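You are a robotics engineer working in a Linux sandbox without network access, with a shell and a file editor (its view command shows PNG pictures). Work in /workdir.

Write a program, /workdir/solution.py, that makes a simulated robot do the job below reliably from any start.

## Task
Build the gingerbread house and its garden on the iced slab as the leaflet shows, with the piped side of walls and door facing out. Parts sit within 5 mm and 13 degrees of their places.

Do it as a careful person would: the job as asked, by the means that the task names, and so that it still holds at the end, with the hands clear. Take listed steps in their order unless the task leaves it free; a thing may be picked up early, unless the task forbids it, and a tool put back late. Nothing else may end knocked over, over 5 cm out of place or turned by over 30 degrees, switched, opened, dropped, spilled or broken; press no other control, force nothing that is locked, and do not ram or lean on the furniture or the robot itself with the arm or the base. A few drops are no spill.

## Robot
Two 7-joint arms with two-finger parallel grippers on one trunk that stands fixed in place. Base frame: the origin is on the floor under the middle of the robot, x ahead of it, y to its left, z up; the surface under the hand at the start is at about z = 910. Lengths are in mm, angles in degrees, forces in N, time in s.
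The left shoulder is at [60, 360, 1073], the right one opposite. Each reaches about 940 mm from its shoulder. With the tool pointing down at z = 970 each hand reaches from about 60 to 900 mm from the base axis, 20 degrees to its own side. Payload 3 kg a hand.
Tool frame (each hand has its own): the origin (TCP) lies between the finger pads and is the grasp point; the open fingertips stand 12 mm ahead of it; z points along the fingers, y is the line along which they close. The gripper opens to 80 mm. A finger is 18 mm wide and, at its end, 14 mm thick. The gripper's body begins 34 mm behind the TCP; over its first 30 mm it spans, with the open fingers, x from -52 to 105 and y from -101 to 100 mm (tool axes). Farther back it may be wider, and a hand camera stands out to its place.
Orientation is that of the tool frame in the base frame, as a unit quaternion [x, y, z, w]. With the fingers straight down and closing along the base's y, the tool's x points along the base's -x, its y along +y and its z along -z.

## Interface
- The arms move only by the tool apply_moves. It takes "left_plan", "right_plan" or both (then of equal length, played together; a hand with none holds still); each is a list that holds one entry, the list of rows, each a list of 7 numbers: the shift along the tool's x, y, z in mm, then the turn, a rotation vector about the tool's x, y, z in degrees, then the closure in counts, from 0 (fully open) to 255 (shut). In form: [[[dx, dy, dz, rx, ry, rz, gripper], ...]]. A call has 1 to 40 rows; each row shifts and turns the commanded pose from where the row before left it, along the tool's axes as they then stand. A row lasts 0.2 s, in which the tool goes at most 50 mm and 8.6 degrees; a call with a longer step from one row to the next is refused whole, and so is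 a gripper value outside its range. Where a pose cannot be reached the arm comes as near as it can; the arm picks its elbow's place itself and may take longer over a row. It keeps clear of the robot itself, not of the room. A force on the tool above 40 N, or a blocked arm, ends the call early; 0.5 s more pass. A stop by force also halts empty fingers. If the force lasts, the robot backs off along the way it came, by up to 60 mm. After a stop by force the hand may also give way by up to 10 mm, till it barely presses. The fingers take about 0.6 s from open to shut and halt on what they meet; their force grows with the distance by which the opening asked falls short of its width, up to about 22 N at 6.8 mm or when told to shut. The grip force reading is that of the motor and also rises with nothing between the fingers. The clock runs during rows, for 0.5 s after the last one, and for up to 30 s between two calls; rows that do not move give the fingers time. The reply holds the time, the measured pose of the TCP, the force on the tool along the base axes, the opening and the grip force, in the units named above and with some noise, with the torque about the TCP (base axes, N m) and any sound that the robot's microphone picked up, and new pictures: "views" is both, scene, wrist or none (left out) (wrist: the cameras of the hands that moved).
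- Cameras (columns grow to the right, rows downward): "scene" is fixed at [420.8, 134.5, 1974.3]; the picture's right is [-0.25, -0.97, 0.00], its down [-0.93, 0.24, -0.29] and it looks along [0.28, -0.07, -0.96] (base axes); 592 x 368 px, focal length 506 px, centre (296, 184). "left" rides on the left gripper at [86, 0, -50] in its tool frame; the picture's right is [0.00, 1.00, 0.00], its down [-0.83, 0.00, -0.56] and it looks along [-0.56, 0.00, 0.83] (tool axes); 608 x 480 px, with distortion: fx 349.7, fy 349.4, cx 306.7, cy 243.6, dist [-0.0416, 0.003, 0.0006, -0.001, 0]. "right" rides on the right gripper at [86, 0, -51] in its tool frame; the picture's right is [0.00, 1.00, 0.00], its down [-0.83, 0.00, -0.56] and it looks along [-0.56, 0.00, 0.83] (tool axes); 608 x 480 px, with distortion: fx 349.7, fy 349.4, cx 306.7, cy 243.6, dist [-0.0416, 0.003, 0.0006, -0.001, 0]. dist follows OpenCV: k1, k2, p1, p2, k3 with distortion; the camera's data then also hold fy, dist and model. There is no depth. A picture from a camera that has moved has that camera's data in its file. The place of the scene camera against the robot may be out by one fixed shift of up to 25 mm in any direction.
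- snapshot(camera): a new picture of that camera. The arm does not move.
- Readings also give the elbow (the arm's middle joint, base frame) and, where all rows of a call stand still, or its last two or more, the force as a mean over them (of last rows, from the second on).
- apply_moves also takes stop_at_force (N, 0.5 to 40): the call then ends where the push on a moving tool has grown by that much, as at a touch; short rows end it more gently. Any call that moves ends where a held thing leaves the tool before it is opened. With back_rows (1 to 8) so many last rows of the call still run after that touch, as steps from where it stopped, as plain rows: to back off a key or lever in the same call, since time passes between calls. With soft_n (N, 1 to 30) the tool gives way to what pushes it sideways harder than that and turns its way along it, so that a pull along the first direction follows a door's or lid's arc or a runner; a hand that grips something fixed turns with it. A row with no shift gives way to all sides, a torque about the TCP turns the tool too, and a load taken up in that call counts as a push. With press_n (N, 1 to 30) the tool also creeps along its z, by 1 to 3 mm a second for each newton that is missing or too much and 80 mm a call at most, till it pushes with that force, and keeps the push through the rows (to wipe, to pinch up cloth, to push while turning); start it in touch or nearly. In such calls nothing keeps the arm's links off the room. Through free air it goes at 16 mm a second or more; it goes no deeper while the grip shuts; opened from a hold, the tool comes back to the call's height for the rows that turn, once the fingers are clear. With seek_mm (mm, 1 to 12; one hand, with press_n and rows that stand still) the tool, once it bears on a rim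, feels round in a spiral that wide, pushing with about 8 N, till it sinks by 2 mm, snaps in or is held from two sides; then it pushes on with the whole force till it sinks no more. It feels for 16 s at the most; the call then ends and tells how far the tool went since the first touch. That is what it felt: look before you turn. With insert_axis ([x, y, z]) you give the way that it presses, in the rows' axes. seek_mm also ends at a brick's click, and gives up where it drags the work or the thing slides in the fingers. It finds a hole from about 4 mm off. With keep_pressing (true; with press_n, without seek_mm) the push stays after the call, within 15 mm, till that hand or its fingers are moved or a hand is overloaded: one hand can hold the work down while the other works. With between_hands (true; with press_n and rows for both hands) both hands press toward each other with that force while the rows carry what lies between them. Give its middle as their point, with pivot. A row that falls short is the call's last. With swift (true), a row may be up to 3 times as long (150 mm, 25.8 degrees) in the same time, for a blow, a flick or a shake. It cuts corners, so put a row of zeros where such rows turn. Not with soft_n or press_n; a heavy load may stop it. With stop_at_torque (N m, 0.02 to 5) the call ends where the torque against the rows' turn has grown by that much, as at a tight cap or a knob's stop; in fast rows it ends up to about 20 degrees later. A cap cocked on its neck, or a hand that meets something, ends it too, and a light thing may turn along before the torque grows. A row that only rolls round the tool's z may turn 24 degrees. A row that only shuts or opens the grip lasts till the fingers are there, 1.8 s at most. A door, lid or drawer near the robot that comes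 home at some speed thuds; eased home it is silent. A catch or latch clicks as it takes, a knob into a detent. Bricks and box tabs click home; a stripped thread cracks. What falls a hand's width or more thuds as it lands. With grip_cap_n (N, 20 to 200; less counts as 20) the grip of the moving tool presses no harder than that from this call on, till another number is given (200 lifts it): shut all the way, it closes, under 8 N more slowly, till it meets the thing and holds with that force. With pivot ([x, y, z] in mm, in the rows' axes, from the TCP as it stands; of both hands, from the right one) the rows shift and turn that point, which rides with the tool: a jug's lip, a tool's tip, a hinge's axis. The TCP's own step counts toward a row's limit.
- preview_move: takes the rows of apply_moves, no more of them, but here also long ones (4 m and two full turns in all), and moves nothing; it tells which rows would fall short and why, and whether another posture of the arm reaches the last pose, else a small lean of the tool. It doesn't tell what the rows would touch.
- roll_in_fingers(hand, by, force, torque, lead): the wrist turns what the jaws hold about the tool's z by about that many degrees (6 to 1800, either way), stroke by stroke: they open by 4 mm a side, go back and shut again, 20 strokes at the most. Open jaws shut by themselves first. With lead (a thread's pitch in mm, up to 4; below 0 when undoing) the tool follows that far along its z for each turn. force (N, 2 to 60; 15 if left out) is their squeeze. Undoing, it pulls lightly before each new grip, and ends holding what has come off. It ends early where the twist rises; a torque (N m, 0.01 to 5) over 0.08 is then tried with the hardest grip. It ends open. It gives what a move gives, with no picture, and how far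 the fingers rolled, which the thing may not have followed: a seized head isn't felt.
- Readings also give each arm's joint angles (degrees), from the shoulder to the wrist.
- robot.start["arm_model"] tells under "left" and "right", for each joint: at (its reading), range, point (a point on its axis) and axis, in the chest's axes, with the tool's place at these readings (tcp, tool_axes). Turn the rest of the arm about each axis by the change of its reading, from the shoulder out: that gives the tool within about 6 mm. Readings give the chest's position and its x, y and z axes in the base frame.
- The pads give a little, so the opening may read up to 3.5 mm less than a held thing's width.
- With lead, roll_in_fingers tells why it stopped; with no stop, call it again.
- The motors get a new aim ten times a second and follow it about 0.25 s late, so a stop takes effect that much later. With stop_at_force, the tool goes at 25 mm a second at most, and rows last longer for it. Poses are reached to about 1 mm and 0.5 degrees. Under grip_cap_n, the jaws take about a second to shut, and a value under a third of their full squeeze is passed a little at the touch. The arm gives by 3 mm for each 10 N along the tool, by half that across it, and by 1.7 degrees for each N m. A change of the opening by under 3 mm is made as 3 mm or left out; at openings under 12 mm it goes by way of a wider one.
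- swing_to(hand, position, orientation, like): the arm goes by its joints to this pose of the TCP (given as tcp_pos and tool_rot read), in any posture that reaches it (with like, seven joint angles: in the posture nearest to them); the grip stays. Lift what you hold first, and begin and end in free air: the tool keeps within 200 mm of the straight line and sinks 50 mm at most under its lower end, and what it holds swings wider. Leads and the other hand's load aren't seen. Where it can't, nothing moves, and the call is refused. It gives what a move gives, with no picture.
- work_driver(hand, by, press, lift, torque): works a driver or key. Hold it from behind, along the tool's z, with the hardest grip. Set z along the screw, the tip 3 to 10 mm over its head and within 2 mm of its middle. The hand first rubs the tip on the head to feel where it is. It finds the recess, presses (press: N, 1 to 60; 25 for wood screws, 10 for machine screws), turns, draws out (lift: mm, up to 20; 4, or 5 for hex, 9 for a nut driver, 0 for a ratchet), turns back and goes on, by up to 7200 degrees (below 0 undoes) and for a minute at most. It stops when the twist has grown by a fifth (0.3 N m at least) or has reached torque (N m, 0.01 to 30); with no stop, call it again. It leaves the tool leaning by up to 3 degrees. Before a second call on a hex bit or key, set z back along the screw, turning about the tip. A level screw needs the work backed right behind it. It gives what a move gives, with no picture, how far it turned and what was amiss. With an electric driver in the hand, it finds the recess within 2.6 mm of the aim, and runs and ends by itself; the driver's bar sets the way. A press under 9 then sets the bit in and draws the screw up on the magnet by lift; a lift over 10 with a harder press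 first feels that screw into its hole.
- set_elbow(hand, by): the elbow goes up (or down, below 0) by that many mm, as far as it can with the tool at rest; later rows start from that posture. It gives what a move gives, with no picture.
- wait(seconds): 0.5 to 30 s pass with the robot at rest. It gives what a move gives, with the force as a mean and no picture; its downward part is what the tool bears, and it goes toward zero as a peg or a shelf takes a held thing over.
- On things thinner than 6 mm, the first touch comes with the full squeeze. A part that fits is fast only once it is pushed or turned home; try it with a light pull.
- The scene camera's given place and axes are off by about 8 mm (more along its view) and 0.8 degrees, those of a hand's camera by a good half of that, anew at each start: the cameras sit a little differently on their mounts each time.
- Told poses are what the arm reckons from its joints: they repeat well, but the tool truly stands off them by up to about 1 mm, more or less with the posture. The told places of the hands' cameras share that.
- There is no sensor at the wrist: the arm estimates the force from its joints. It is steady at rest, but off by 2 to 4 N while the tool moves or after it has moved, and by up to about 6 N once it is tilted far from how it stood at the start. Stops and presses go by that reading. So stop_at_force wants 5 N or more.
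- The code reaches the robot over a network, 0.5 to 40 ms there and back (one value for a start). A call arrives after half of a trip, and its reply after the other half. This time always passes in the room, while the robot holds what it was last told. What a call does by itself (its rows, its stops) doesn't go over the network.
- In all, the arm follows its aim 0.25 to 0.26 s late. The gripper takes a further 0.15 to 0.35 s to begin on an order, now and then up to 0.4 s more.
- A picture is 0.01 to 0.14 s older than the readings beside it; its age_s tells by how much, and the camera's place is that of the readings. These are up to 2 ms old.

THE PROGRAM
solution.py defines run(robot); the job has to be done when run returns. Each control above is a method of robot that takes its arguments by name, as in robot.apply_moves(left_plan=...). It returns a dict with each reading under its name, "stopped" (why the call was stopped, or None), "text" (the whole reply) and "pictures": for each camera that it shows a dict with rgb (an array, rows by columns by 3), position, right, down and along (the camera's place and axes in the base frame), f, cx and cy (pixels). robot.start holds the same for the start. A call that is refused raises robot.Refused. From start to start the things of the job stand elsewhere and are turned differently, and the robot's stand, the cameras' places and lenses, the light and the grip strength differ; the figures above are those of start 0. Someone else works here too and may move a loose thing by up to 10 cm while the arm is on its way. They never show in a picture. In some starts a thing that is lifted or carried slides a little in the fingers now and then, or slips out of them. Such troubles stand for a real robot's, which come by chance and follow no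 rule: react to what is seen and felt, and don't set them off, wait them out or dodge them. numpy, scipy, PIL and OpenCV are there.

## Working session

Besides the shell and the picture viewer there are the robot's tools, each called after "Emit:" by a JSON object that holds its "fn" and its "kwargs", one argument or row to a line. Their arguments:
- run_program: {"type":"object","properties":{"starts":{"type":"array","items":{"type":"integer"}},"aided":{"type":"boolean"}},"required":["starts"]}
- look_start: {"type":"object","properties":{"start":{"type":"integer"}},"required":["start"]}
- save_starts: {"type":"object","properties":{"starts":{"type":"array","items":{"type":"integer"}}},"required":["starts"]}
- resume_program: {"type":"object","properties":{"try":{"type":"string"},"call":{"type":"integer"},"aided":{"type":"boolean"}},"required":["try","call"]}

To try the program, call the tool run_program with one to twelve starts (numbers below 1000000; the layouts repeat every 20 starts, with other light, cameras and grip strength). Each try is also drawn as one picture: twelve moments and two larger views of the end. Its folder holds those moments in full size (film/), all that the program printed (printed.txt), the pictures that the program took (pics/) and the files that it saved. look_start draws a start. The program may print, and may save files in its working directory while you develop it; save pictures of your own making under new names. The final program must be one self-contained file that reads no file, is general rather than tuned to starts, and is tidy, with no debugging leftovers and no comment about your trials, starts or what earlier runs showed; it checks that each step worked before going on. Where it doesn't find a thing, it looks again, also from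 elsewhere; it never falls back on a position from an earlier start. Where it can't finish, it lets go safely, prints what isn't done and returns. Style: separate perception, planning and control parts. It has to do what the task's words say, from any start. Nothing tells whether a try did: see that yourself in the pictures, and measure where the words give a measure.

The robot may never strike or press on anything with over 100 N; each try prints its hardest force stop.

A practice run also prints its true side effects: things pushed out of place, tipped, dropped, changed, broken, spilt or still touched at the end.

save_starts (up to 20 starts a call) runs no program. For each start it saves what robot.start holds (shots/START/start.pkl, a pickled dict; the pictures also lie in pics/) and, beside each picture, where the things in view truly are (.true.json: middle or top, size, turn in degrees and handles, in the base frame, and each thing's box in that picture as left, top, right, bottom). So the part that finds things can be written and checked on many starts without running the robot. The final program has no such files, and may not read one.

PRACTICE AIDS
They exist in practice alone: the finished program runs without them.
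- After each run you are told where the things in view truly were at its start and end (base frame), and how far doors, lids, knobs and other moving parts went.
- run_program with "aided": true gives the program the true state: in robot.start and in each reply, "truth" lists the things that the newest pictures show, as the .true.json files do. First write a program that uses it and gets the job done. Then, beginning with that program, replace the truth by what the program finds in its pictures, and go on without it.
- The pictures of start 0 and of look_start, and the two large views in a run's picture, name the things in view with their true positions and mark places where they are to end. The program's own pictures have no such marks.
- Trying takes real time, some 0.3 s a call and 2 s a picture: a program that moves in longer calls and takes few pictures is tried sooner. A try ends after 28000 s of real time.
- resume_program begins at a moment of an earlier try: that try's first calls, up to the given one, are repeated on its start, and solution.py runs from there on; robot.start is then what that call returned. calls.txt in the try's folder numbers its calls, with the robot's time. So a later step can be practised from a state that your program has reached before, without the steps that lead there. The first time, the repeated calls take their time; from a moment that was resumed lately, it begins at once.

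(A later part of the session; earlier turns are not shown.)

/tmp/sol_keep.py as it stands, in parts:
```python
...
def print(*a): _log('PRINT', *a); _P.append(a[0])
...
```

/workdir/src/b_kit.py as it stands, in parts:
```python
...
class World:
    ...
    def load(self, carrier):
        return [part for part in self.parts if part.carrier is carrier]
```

```bash
cd /workdir; cat src/g_job.py; cat w/dbg.py; cat w/lg.sh; cat w/sub.py
```

```text
# --------------------------------------------------------------------------------------------
# Control: taking, carrying and setting in parts, and sliding the slab and the rack
# --------------------------------------------------------------------------------------------


def persist(what, attempts, step, *arguments):
    """Does a step, again after each setback. Returns whether it worked in the end."""
    for _ in range(attempts):
        try:
            step(*arguments)
            return True
        except Setback as setback:
            print(f"Setback ({what}): {setback}.")
    return False


class Carry:
    """One part on its way in one hand, as a planned transfer has it."""

    def __init__(self, finder, part, transfer):
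        self.finder, self.rig, self.world, self.part = finder, finder.rig, finder.world, part
        self.arm, self.grip, self.source, self.target = transfer.arm, transfer.grip, transfer.pick, transfer.put

    def still_held(self):
        """Whether the part is still in the fingers; if it has slipped out, it is taken to lie below them."""
        part = self.part
        if part.carrier is self.arm.hand and not self.arm.holds(self.grip.width):
            part.put_on(None)
            part.pose = shift(z=TABLE + 20 - part.middle[2]) @ part.pose
        return part.carrier is self.arm.hand

    def close(self):
        """Closes the fingers on the part; on a soft one, a little tighter if they find no hold."""
        opening = self.part.kind.opening
        for asked in (opening, opening - 1) if opening else (0,):
            self.arm.set_opening(asked)
            if self.arm.holds(self.grip.width):
                return
            self.arm.set_opening(self.source.gap)
        self.arm.back_off()
        raise Setback("the fingers do not find it between them")

    def pick(self, shots):
        """Takes the part, which the pictures show, and lifts it clear."""
        part, arm, hold = self.part, self.arm, self.source
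        on_part = inverse(part.pose) @ hold.tool
        self.rig.make_way(arm, hold.tool)
        self.finder.confirm(part, shots, self.rig.look_from(arm, hold.tool @ shift(z=-STANDOFF)))
        hold.tool = part.pose @ on_part
        hold.part = hold.tool @ inverse(self.grip.pose)
        arm.set_opening(hold.gap)
        arm.follow([hold.tool @ shift(z=-35)], 12)
        if arm.feel_way(hold.tool, 5) > 3:
            arm.back_off()
            raise Setback("the fingers met something on their way to it")
        self.close()
        part.carrier, part.local = arm.hand, inverse(self.grip.pose)
        arm.follow([shift(z=HOVER) @ hold.tool], 5)

    def let_go(self, gap):
        self.arm.set_opening(gap)
        if self.part.carrier is self.arm.hand:
            self.part.put_on(None)
        self.arm.back_off()

    def set_down(self, hold):
        """Lowers the part to a pose, or till it meets something, and lets go."""
        tool = hold.part @ inverse(self.part.local)
        self.rig.travel(self.arm, shift(z=HOVER) @ tool)
        self.arm.feel_way(tool, 4)
        self.let_go(hold.gap)

    def put_back(self):
        if self.still_held():
            self.set_down(self.source)


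class Insertion(Carry):
    """A carry to a part's seat, guided by the holder's camera and the other hand's."""

    def __init__(self, finder, part, transfer):
        super().__init__(finder, part, transfer)
        self.watcher = self.rig.other(self.arm)
        self.goal = inverse(self.world.slab.pose) @ self.target.part

    def tool_for(self, offset):
        """The tool's pose that holds the part at an offset from its goal on the slab."""
        return self.world.slab.pose @ shift(*offset) @ self.goal @ inverse(self.part.local)

    def measure(self, doubt=1.0):
        self.finder.measure(self.part, self.grip, self.arm, self.watcher, doubt)

    def post_watcher(self, hover):
        """Takes the other arm to where its camera best sees the part go in, and checks the slab from there."""
        rig, part = self.rig, self.part
        for _ in range(3):
            tool = self.tool_for(part.stages[-1])
            coming = Thing(part.name, part.shape, part.colours, tool @ part.local)
            path = np.concatenate([rig.path_to(self.arm, self.tool_for(hover))[::-3], [tool]])
            views = rig.viewpoints(self.watcher, coming.middle, (230, 280, 340), path)
            others = [*self.world.scene(part), Thing("hand", self.arm.hand.shape, pose=tool)]
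            view = views.best_for(coming, others, [(tool @ CAMERA_IN_TOOL)[:3, 3]], self.watcher.pose)
            if self.finder.follow_slab([rig.look_from(self.watcher, view)]) < 10:
                return
        raise Setback("the slab does not stay in one place")

    def line_up(self, offset):
        """Brings the part exactly to an offset from its goal, as both cameras see it."""
        around = Surroundings(self.world.scene(self.part), self.part.middle, self.world.backdrop)
        for _ in range(4):
            if around.room(self.tool_for((0, 0, 0)), self.target.gap) < 0:
                raise Setback("it has slid so far in the fingers that the hand has no room")
            tool = self.tool_for(offset)
            self.arm.settle(tool, self.part.local[:3, 3])
            self.measure()
            if stride(tool, self.tool_for(offset)) < 2.5:
                self.arm.settle(self.tool_for(offset), self.part.local[:3, 3])
                return
        raise Setback("it does not hold still in the fingers")

    def lower(self):
        """Takes the part over its seat and down into it."""
        part, arm = self.part, self.arm
        if not self.still_held():
            return
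        hover = part.stages[0] + HOVER * UP
        self.post_watcher(hover)
        self.rig.travel(arm, self.tool_for(hover))
        self.measure(3.0)
        for stage, onward in itertools.pairwise([*part.stages, np.zeros(3)]):
            self.line_up(stage)
            if arm.feel_way(self.tool_for(onward)) > 3:
                break
        self.measure()
        distance, angle = misfit(part, self.world.slab.pose @ self.goal)
        if distance > 3 or angle > 6:
            arm.follow([shift(z=HOVER) @ arm.pose], 5)
            raise Setback(f"it stopped {distance:.0f} mm and {angle:.0f} degrees from its place")

    def set_in(self):
        part = self.part
        lowered = persist(f"lowering the {part.name}", 2, self.lower)
        if not self.still_held():
            raise Setback("it slipped out of the fingers")
        if not lowered:
            raise Setback("it does not go in as it is held")
        self.let_go(self.target.gap)
        part.pose = self.world.slab.pose @ part.seat
        if not self.finder.in_place(part, [self.rig.shot(self.watcher), self.rig.look_from(self.arm, self.arm.pose)]):
            raise Setback("it is not seen in its place after it was let go")


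class Slider:
    """Slides the slab or the rack over the table with the left hand, and keeps count of how far."""

    def __init__(self, finder, tray):
        self.finder, self.rig, self.world, self.tray = finder, finder.rig, finder.world, tray
        self.arm, self.moved = self.rig.left, np.zeros(3)

    def relocate(self, move):
        """Finds the tray again after it was meant to slide by a move."""
        tray, before = self.tray, self.tray.middle
        tray.pose = shift(*move) @ tray.pose
        self.finder.refind(tray, self.arm)
        self.moved += tray.middle - before

    def draw_near(self, farthest, reach, handle):
        """Draws the tray, under two fingertips on a handle point, till its farthest point is within reach."""
        tray, arm = self.tray, self.arm
        for _ in range(3):
            others = [thing for thing in self.world.scene(tray) if thing.carrier is not tray]
            move = plan_draw(tray, arm.shoulder, farthest, reach, others)
            if np.linalg.norm(move) < 15:
                return
            tool = tray.pose @ shift(*handle) @ DOWN @ shift(z=-FINGERTIP)
            self.rig.make_way(arm, shift(*move) @ tool)
            self.rig.look_from(arm, shift(z=HOVER) @ tool)
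            arm.press(shift(z=-4) @ tool)
            arm.play(paced([arm.pose, shift(*move + 6 * unit(move)) @ arm.pose], 6))
            arm.play(paced([arm.pose, shift(z=HOVER + 10) @ arm.pose], 10))
            self.relocate(move)

    def push_back(self):
        """Pushes the slab by its front edge to near where it stood."""
        slab, arm = self.tray, self.arm
        for _ in range(3):
            if np.linalg.norm(self.moved) < 35:
                return
            move = 20 * unit(self.moved) - self.moved
            tool = slab.pose @ shift(-166.5, 0, -12) @ turn(y=160) @ shift(9, 0, -FINGERTIP)
            ahead = slab.pose[:3, 0]
            self.rig.look_from(arm, shift(*-15 * ahead) @ tool)
            arm.play(paced([arm.pose, tool, shift(*move) @ tool], 4), stop_at_force=25)
            arm.play(paced([arm.pose, shift(*-20 * ahead) @ arm.pose], 6))
            self.relocate(move)
        raise Setback("it does not slide")


# --------------------------------------------------------------------------------------------
# The job
# --------------------------------------------------------------------------------------------


class Builder:
    """Carries out the leaflet's steps in their order, and tries again where one does not work."""

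    def __init__(self, robot):
        self.world = World()
        self.rig = Rig(robot, self.world)
        self.finder = Finder(self.rig)

    def steps(self):
        world = self.world
        slab, rack = Slider(self.finder, world.slab), Slider(self.finder, world.rack)
        return [("look round", self.finder.survey),
                *[(f"ready the {part.name}", self.ready, part) for part in world.parts if part.home is None],
                ("draw the slab near", slab.draw_near, (42, 0, 0), 765, (-128, 0, 0)),
                ("draw the rack near", rack.draw_near, (0, 0, 0), 780, (-215, -135, 8)),
                *[(f"set in the {part.name}", self.install, part) for part in world.parts],
                ("check all parts", self.review),
                ("push the slab back", slab.push_back)]

    def build(self):
        steps = self.steps()
        while steps and persist(steps[0][0], 6, *steps[0][1:]):
            steps.pop(0)
        for arm in self.rig.arms:
            persist(f"take the {arm.side} hand away", 3, self.rig.withdraw, arm)
        print("Not done: " + "; ".join(step[0] for step in steps) + "." if steps else "The house and its garden stand.")

    @contextlib.contextmanager
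    def holding(self, carry, shots):
        """Picks a part up, and puts it back if it is still in the hand afterwards."""
        try:
            carry.pick(shots)
            yield
        finally:
            persist(f"put the {carry.part.name} back", 3, carry.put_back)

    def plan(self, part, goals):
        return plan_transfer(self.rig.arms, part, *goals, self.world)

    def park(self, part, shots):
        """Sets a part down on a free spot of the board."""
        transfer = self.plan(part, parking_goals(part, self.world))
        if transfer is None:
            raise Setback("no hand can take it as it lies")
        carry = Carry(self.finder, part, transfer)
        with self.holding(carry, shots):
            carry.set_down(carry.target)

    def ready(self, part):
        """Sees to it that a loose part is out of the slab's way and, if it is a gumdrop, on its foot."""
        for _ in range(3):
            shots = self.finder.locate(part)
            corners = apply(inverse(self.world.slab.pose) @ part.pose, part.shape.corners)[:, :2]
            in_the_way = ((corners > (-330, -170)) & (corners < (120, 170))).all(1).any()
            if not in_the_way and (part.kind is WAFERS or part.pose[2, 2] > 0.9):
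                return
            self.park(part, shots)
        raise Setback("it does not come to rest as wanted")

    def install(self, part):
        """Brings a part to its seat from wherever it is, by way of the board if it has to be turned over."""
        slab = self.world.slab
        for _ in range(3):
            shots = self.finder.locate(part)
            if seated(part, slab):
                part.put_on(slab)
                return
            transfer = self.plan(part, seat_goals(part, slab))
            if transfer:
                insertion = Insertion(self.finder, part, transfer)
                with self.holding(insertion, shots):
                    insertion.set_in()
                return
            self.park(part, shots)
        raise Setback("no hand can take it to its place")

    def review(self):
        """Looks at the finished work from all round, and sets in again what is out of place."""
        slab = self.world.slab
        shots = [self.rig.look_at(arm, slab.middle + 20 * UP, 280, *side)
                 for arm in self.rig.arms for side in ((-50, 50), (0, 45), (50, 50))]
        self.finder.follow_slab(shots)
        for part in self.world.parts:
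            if not self.finder.in_place(part, shots):
                self.install(part)


def run(robot):
    Builder(robot).build()


# ---- debugging aids
import pickle as _pk, time as _time, traceback as _tb
np.set_printoptions(precision=2, suppress=True, linewidth=200)
_N = dict(call=0, shot=0, truth={}, part=None)
_F = open('log.txt', 'w')
def _log(*a): _F.write(' '.join([f"[{_N['call']} {_time.process_time():.0f}s]", *map(str, a)]) + '\n'); _F.flush()
_print = print
_P = []
def print(*a): _log('PRINT', *a); _P.append(a[0])
class _Spy:
    def __init__(s, r): s.r = r; s.start = r.start; s.Refused = r.Refused; s.last = r.start
    def __getattr__(s, n):
        def f(**k):
            _N['call'] += 1
            rep = getattr(s.r, n)(**k)
            if rep.get('truth'): _N['truth'] = rep['truth']
            if n != 'snapshot':
                s.last = rep
                t = [l[:260] for l in rep.get('text', '').split('\n') if l and not l.startswith(('left_', 'right_', 'chest', 't:', 'left joints allow', 'right joints allow', 'stops so far', 'truth'))]
                if t: _log('   TEXT', t)
            return rep
        return f
_rig_init = Rig.__init__
def _ri(s, robot, world): _rig_init(s, _Spy(robot), world); _N['rig'] = s
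Rig.__init__ = _ri
_shot = Rig.shot
def _sh(s, arm, picture=None):
    picture = picture or s.robot.snapshot(camera=arm.side)["pictures"][arm.side]
    shot = _shot(s, arm, picture); _N['shot'] += 1; shot.n = _N['shot']
    w = s.world
    _pk.dump(dict(jpg=cv2.imencode('.jpg', np.asarray(picture['rgb']), [cv2.IMWRITE_JPEG_QUALITY, 97, cv2.IMWRITE_JPEG_SAMPLING_FACTOR, cv2.IMWRITE_JPEG_SAMPLING_FACTOR_444])[1],
        picture={k: v for k, v in picture.items() if k != 'rgb'}, side=arm.side, call=_N['call'], truth=_N['truth'],
        hands=[(a.gap, a.pose) for a in s.arms], mounts=[(a.camera.mount.value, a.camera.gains) for a in s.arms],
        world={t.name: (t.pose, t.carrier.name if t.carrier else None) for t in w.scene() + [w.backdrop] if t.known}), open(f's{shot.n:03d}.pkl', 'wb'))
    return shot
Rig.shot = _sh
_fit = fit
def fit(unknowns, shots, scene, *a, **k):
    r = _fit(unknowns, shots, scene, *a, **k)
    if not _N.get('quiet'): _log('  fit', [getattr(s, 'n', 0) for s in shots], *[f'{u.thing.name} ' + '+'.join(f'{sum(m.matched for m in u.matches if m.shot is s)}/{sum(m.expected for m in u.matches if m.shot is s)}' for s in shots) + f' d{u.offset.value}' for u in unknowns])
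    else: _N['quiet'].append(f'{unknowns[0].matched}/{unknowns[0].expected}')
    return r
def _true(part):
    T = _N['truth']; T = T.get('things', []) if isinstance(T, dict) else T
    T = [t for t in T if 'centre' in t and part.name.split()[-1] in t['name']]
    if not T or not part.known: return ''
    t = min(T, key=lambda t: np.linalg.norm(t['centre'] - part.middle))
    return f"belief-truth {part.middle - t['centre']} size {t.get('size')}"
def _wrap(cls, name, after=None, before=None):
    f = getattr(cls, name)
    def g(s, *a, **k):
        if before: before(s, *a, **k)
        r = f(s, *a, **k)
        if after: after(s, r, *a, **k)
        return r
    setattr(cls, name, g)
def _q(s, r, part, shots, guesses):
    q = _N.pop('quiet'); _log('  recognise', [x.n for x in shots], part.name, r, *q[1:], part.middle, 'z', part.pose[:3, 2], _true(part))
_wrap(Finder, 'recognise', _q, lambda s, *a: _N.__setitem__('quiet', ['']))
_wrap(Insertion, 'measure', lambda s, r, *a: _log('  measured', untwist(inverse(s.world.slab.pose @ s.goal) @ s.part.pose), 'in hand', untwist(s.part.local @ s.grip.pose), _true(s.part)))
_wrap(Finder, 'in_place', lambda s, r, part, shots: _log('  IN PLACE', part.name, r, np.array(misfit(part, s.world.slab.pose @ part.seat)), apply(part.local, part.shape.middle) - apply(part.seat, part.shape.middle), _true(part)))
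_wrap(Arm, 'feel_way', lambda s, r, *a, **k: _log('  feel', s.side, f'short {r:.1f}', s.force))
_wrap(Arm, 'play', lambda s, r, poses, **k: _M.write(f"{_N['call']} {s.side} {len(poses)} {untwist(inverse(poses[-1]) @ s.pose) if poses else None} {s.pose[:3, 3]} {s.force} {s.gap} {s.rig.robot.last[s.side + '_finger_force']} {s.joints.round().astype(int)} {str(r)[:30] if r else ''}\n"))
_M = open('moves.txt', 'w', buffering=1)
_wrap(Arm, 'press', lambda s, r, *a, **k: _log('  press', s.side, s.force, s.pose[:3, 3]))
_wrap(Arm, 'set_opening', lambda s, r, gap: gap != 80 and _log('  opening', s.side, gap, s.gap, s.rig.robot.last[s.side + '_finger_force']))
_wrap(Builder, 'plan', lambda s, t, part, goals: _log('  plan', part.name, *((t.arm.side, np.array([t.grip.cost, t.pick.cost, t.put.cost]), t.pick.gap, t.put.gap, t.grip.pose[:3, 3], t.put.tool[:3, 2]) if t else ('NONE',))))
_wrap(Slider, 'relocate', lambda s, r, move: _log('  slid', s.tray.name, move, s.moved, heading(s.tray.pose[:3, 0])))
_persist = persist
def persist(what, attempts, step, *a):
    if attempts < 6: return _persist(what, attempts, step, *a)
    _log('=====', what)
    if not _persist(what, 4, step, *a): print('FAILED', what)
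    return True
_run = run
def run(robot):
    try: _run(robot)
    except Exception: _log(_tb.format_exc()); _print(_tb.format_exc()[-600:])
    _print(len(_P) - 1, 'setbacks;', *[p for p in _P if p.startswith('FAILED')])
    _log('END', _N['rig'].robot.last.get('t'))
#!/bin/bash
# lg.sh run from to [grep -v pattern]
sed -n "/=====.*$2/,/=====.*$3/p" /workdir/runs/$1/log.txt | sed 's/ size .*//; s/  */ /g; s/-0\. /0 /g; s/ 0\. / 0 /g' | grep -Ev "${4:-XXXX}" | cut -c1-${W:-180}
def sub(f,a,b):
    f='/workdir/src/'+f;s=open(f).read(); assert s.count(a)==1,(f,a,s.count(a)); open(f,'w').write(s.replace(a,b))
def between(f,a,b,new):
    f='/workdir/src/'+f;s=open(f).read(); assert s.count(a)==1,(f,a,s.count(a)); i=s.index(a);j=s.index(b,i+1) if b else len(s); open(f,'w').write(s[:i]+new+s[j:])
```

```bash
cd /workdir
ls runs; ls w; cat w/t14.py; cat w/ds.py; cat w/ov.py; ls shots/0 shots/0/pics; python - <<'E'
import json
d=json.load(open('/workdir/shots/0/pics/000_scene.true.json'))
print(type(d), d.keys() if isinstance(d,dict) else len(d))
for t in (d['things'] if isinstance(d,dict) else d): print({k:v for k,v in t.items() if k!='box'})
E
```

```text
002_start5
003_start0
005_start19
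006_start19
007_start10
008_start42
008_start43
008_start47
008_start48
008_start49
008_start51
008_start53
008_start54
009_start0
010_start60
010_start61
010_start62
010_start66
010_start73
010_start75
011_start60
011_start61
012_start60
012_start61
013_start61
014_start60
014_start61
014_start66
015_start60
015_start85
015_start87
a.png
b.png
ba.py
ba19.pkl
base.py
build.sh
cam.py
col.pkl
dbg.py
ds.py
e1.py
e2.py
e3.py
fake.py
gains.pkl
he19.pkl
lg.sh
lib.py
o.txt
ov.py
p19.pkl
recal.pkl
s0big.png
sc0.png
sc18.png
sc9.png
sheet.py
sub.py
t1.py
t10.py
t11.py
t12.py
t13.py
t14.py
t15.py
t16.py
t17.py
t18.py
t19.py
t2.py
t20.py
t21.py
t22.py
t23.py
t24.py
t3.py
t4.py
t5.py
t6.py
t7.py
t8.py
t9.py
v.py
x1.py
xgrip.py
"offline planning over layouts"
from lib import *
from cam import start,truth
class A: pass
def world_true(i):
    w=World();T={t['name']:t for t in truth(i)}
    def P(n,sh): t=T[n];return shift(*t['centre'])@turn(z=t['yaw']+90)@shift(*-sh.middle)
    w.slab.pose=P('iced cake slab',SLAB);w.backdrop.pose=w.slab.pose
    w.rack.pose=P('plain gable wall',GABLE);w.board.pose=P('gingerbread chimney',CHIMNEY)
    for p in w.parts:
        if p.home is not None: p.carrier,p.local=p.tray,p.home
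    t=T['wafer roll'];w.parts[8].pose=shift(*t['centre'])@turn(z=t['yaw']+90)@turn(y=90)@shift(z=-56)
    for k,p in enumerate(w.parts[11:14]): p.carrier=w.board;p.local=shift(-70,30+55*k)
    arms=[]
    for s in('left','right'):
        a=A();a.side=s;st=start(i);a.shoulder=np.add(st["chest position"],st["arm_model"][s]["point"][0]);arms.append(a)
    return w,arms
def show(tr): return 'NONE' if tr is None else f'{tr.arm.side[0]}{tr.cost:.1f}'
if __name__=='__main__':
  for i in map(int,sys.argv[1:]):
    w,arms=world_true(i);t=time.time();o=[]
    wf=w.parts[8];tr=plan_transfer(arms,wf,*parking_goals(wf,w),w);o.append('park '+show(tr))
    c=apply(inverse(w.slab.pose)@wf.pose,wf.shape.corners)[:,:2]
    if tr and ((c>[-330,-170])&(c<[120,170])).all(1).any(): wf.pose=tr.put.part;o.append('!')
    for tray,pt,reach in((w.slab,(42,0,0),765),(w.rack,(0,0,0),780)):
        oth=[x for x in w.scene(tray) if x.carrier is not tray]
        m=plan_draw(tray,arms[0].shoulder,pt,reach,oth);o.append(f'{m[:2]} r{footprint_room(tray,oth,m):.0f}');tray.pose=shift(*m)@tray.pose
    for p in w.parts:
        tr=plan_transfer(arms,p,*seat_goals(p,w.slab),w);o.append(show(tr));p.carrier=w.slab;p.local=p.seat
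    print(i,*o,f'{time.time()-t:.0f}s',flush=True)
"loads the shots that dbg.py saved in a run folder"
from lib import *
def world_of(d):
    w=World();names={t.name:t for t in [w.slab,w.rack,w.board,w.backdrop,*w.parts]}
    for n,(p,c) in d['world'].items(): names[n].local=p
    for n,(p,c) in d['world'].items():
        if c in names: names[n].put_on(names[c])
    return w
class Run:
        s.d={int(f[-7:-4]):f for f in glob.glob(f'/workdir/runs/{path}/s[0-9]*.pkl')}
        s.cams={'left':Camera(),'right':Camera()}
        s.last=s.raw(max(s.d))
        for c,(m,g) in zip(s.cams.values(),s.last['mounts']): c.mount.value=m;c.gains=g
    def raw(s,n): return pickle.load(open(s.d[n],'rb'))
    def world(s,n=None): return world_of(s.last if n is None else s.raw(n))
    def shot(s,n):
        d=s.raw(n);p=dict(d['picture']);p['rgb']=cv2.imdecode(d['jpg'],1)
        sh=Shot(p,s.cams[d['side']],[Thing('hand',hand_shape(round(g)),pose=q) for g,q in d['hands']]);sh.n=n
        return sh
def crop(shot,point,h=60,scale=3,things=(),img=None):
    im=np.uint8(shot.rgb[:,:,::-1]) if img is None else np.uint8(np.dstack([img]*3)*255)
    im=cv2.resize(im,None,fx=scale,fy=scale,interpolation=cv2.INTER_CUBIC)
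    for t in things:
        for c in t.colours:
            l,_=outline(t,c,[],shot.pose[:3,3])
            for p in shot.project(apply(t.pose,l)): cv2.circle(im,tuple(np.int32((p+.5)*scale)),1,(255,0,255),-1)
    c=np.int32(shot.project(np.array(point,float))*scale);H=h*scale
    im=cv2.copyMakeBorder(im,H,H,H,H,0);c=np.clip(c,0,[im.shape[1]-2*H,im.shape[0]-2*H])
    return cv2.rotate(im[c[1]:c[1]+2*H,c[0]:c[0]+2*H],cv2.ROTATE_180)
def recal(st):
    r=Run(f'008_start{st}');m,P=pickle.load(open('recal.pkl','rb'))[st]
    for k,c in r.cams.items(): c.mount.value=m[k]
    w=r.world();w.slab.pose=P
    return r,w
def plan_view(shot,frame,xr,yr,z,s=3,shape=None):
    a=np.arange(yr[1],yr[0],-1/s);b=np.arange(xr[1],xr[0],-1/s);A,B=np.meshgrid(a,b)
    uv=shot.project(apply(frame,np.dstack([B,A,A*0+z]))).astype('f4')
    im=np.uint8(np.clip(cv2.remap(shot.rgb,uv[...,0],uv[...,1],cv2.INTER_CUBIC),0,255))[:,:,::-1].copy()
    for v in range(int(yr[0])//20*20+20,int(yr[1]),20): x=int((yr[1]-v)*s);cv2.putText(im,str(v),(x-10,im.shape[0]-12),0,.35,(255,0,0));cv2.line(im,(x,im.shape[0]-8),(x,im.shape[0]),(255,0,0))
    for v in range(int(xr[0])//20*20+20,int(xr[1]),20): y=int((xr[1]-v)*s);cv2.putText(im,str(v),(9,y+3),0,.35,(255,0,0));cv2.line(im,(0,y),(8,y),(255,0,0))
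    if shape:
        for c,p in shape.pieces:
            cv2.polylines(im,[cv2.convexHull(np.int32(np.c_[(yr[1]-p[:,1])*s,(xr[1]-p[:,0])*s]))],True,(0,255,0),1)
    return im
def refit_tray(w,tray,shots):
    parts=w.load(tray);pieces=[(c,apply(p.local,k)) for p in parts for c,k in p.shape.pieces]
    t=Thing('t',Shape(tray.shape.pieces+pieces),('brown','green'),tray.pose);u=Unknown(t,[10,10,.5,0,0,4]);fit([u],shots,[],(8,4,3,2));tray.pose=t.pose
    t.colours=('wood','brown','green');u2=Unknown(t,[.01]*6);fit([u2],shots,[],(4,2));return u,u2
"ov.py RUN 'part|shots|world' ... : refit and draw the matches"
from ds import *
r=Run(sys.argv[1]);ims=[]
for a in sys.argv[2:]:
    name,ns,wn=a.split('|');ns=map(int,ns.split(','))
    w=r.world(int(wn));p=[t for t in w.parts if t.name==name][0];shots=[r.shot(n) for n in ns]
    u=Unknown(p,[2,2,2,2,2,2]);fit([u],shots,w.scene(),(8,4,2))
    print(name,u.offset.value,[(m.colour,m.shot.n,m.matched,m.expected) for m in u.matches])
    for s in shots: ims.append(cv2.resize(draw(s,[u],4,(p.middle,int(4*350*(p.shape.radius+6)/np.linalg.norm(s.pose[:3,3]-p.middle)))),(400,400),interpolation=cv2.INTER_AREA))
tile(ims,4,'/workdir/pics/v.png')
shots/0:
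pics
start.pkl

shots/0/pics:
000_left.json
000_left.png
000_left.true.json
000_right.json
000_right.png
000_right.true.json
000_scene.json
000_scene.png
000_scene.true.json
<class 'dict'> dict_keys(['time_s', 'things'])
{'name': 'iced cake slab', 'centre': [682.0, 40.0, 919.0], 'size': [264.0, 248.0, 18.0], 'yaw': -88.0, 'tilt': 0, 'foot_top_z': [910.0, 928.0]}
{'name': 'plain gable wall', 'centre': [778.0, 454.0, 968.0], 'size': [126.0, 7.0, 93.0], 'yaw': -74.0, 'tilt': 0, 'foot_top_z': [922.0, 1015.0]}
{'name': 'star gable wall', 'centre': [735.0, 442.0, 968.0], 'size': [126.0, 7.0, 93.0], 'yaw': -74.0, 'tilt': 0, 'foot_top_z': [922.0, 1015.0]}
{'name': 'gingerbread side wall', 'centre': [692.0, 429.0, 950.0], 'size': [75.0, 7.0, 56.0], 'yaw': -74.0, 'tilt': 0, 'foot_top_z': [922.0, 978.0]}
{'name': 'gingerbread roof panel', 'centre': [750.0, -192.0, 944.0], 'size': [50.0, 110.0, 24.0], 'yaw': -98.0, 'tilt': 0, 'foot_top_z': [932.0, 956.0]}
{'name': 'gingerbread fence', 'centre': [605.0, 404.0, 941.0], 'size': [60.0, 7.0, 38.0], 'yaw': -74.0, 'tilt': 0, 'foot_top_z': [922.0, 960.0]}
{'name': 'peppermint stick', 'centre': [644.0, -172.0, 953.0], 'size': [10.0, 10.0, 62.0], 'yaw': -98.0, 'tilt': 0, 'foot_top_z': [922.0, 984.0]}
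{'name': 'gingerbread side wall', 'centre': [649.0, 417.0, 950.0], 'size': [75.0, 7.0, 56.0], 'yaw': -74.0, 'tilt': 0, 'foot_top_z': [922.0, 978.0]}
{'name': 'gingerbread roof panel', 'centre': [738.0, -276.0, 944.0], 'size': [50.0, 110.0, 24.0], 'yaw': -98.0, 'tilt': 0, 'foot_top_z': [932.0, 956.0]}
{'name': 'gingerbread fence', 'centre': [562.0, 391.0, 941.0], 'size': [60.0, 7.0, 38.0], 'yaw': -74.0, 'tilt': 0, 'foot_top_z': [922.0, 960.0]}
{'name': 'peppermint stick', 'centre': [637.0, -222.0, 953.0], 'size': [10.0, 10.0, 62.0], 'yaw': -98.0, 'tilt': 0, 'foot_top_z': [922.0, 984.0]}
{'name': 'wafer roll', 'centre': [592.0, -271.0, 928.0], 'size': [13.0, 112.0, 13.0], 'yaw': 177.0, 'tilt': 0, 'foot_top_z': [922.0, 935.0]}
{'name': 'chocolate door', 'centre': [672.0, 283.0, 947.0], 'size': [32.0, 7.0, 50.0], 'yaw': -74.0, 'tilt': 0, 'foot_top_z': [922.0, 972.0]}
{'name': 'gingerbread chimney', 'centre': [619.0, -350.0, 977.0], 'size': [22.0, 22.0, 110.0], 'yaw': -98.0, 'tilt': 0, 'foot_top_z': [922.0, 1032.0]}
{'name': 'green tree biscuit', 'centre': [816.0, 325.0, 956.0], 'size': [58.0, 7.0, 69.0], 'yaw': -74.0, 'tilt': 0, 'foot_top_z': [922.0, 991.0]}
{'name': 'white tree biscuit', 'centre': [744.0, 304.0, 961.0], 'size': [58.0, 7.0, 78.0], 'yaw': -74.0, 'tilt': 0, 'foot_top_z': [922.0, 1000.0]}
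```

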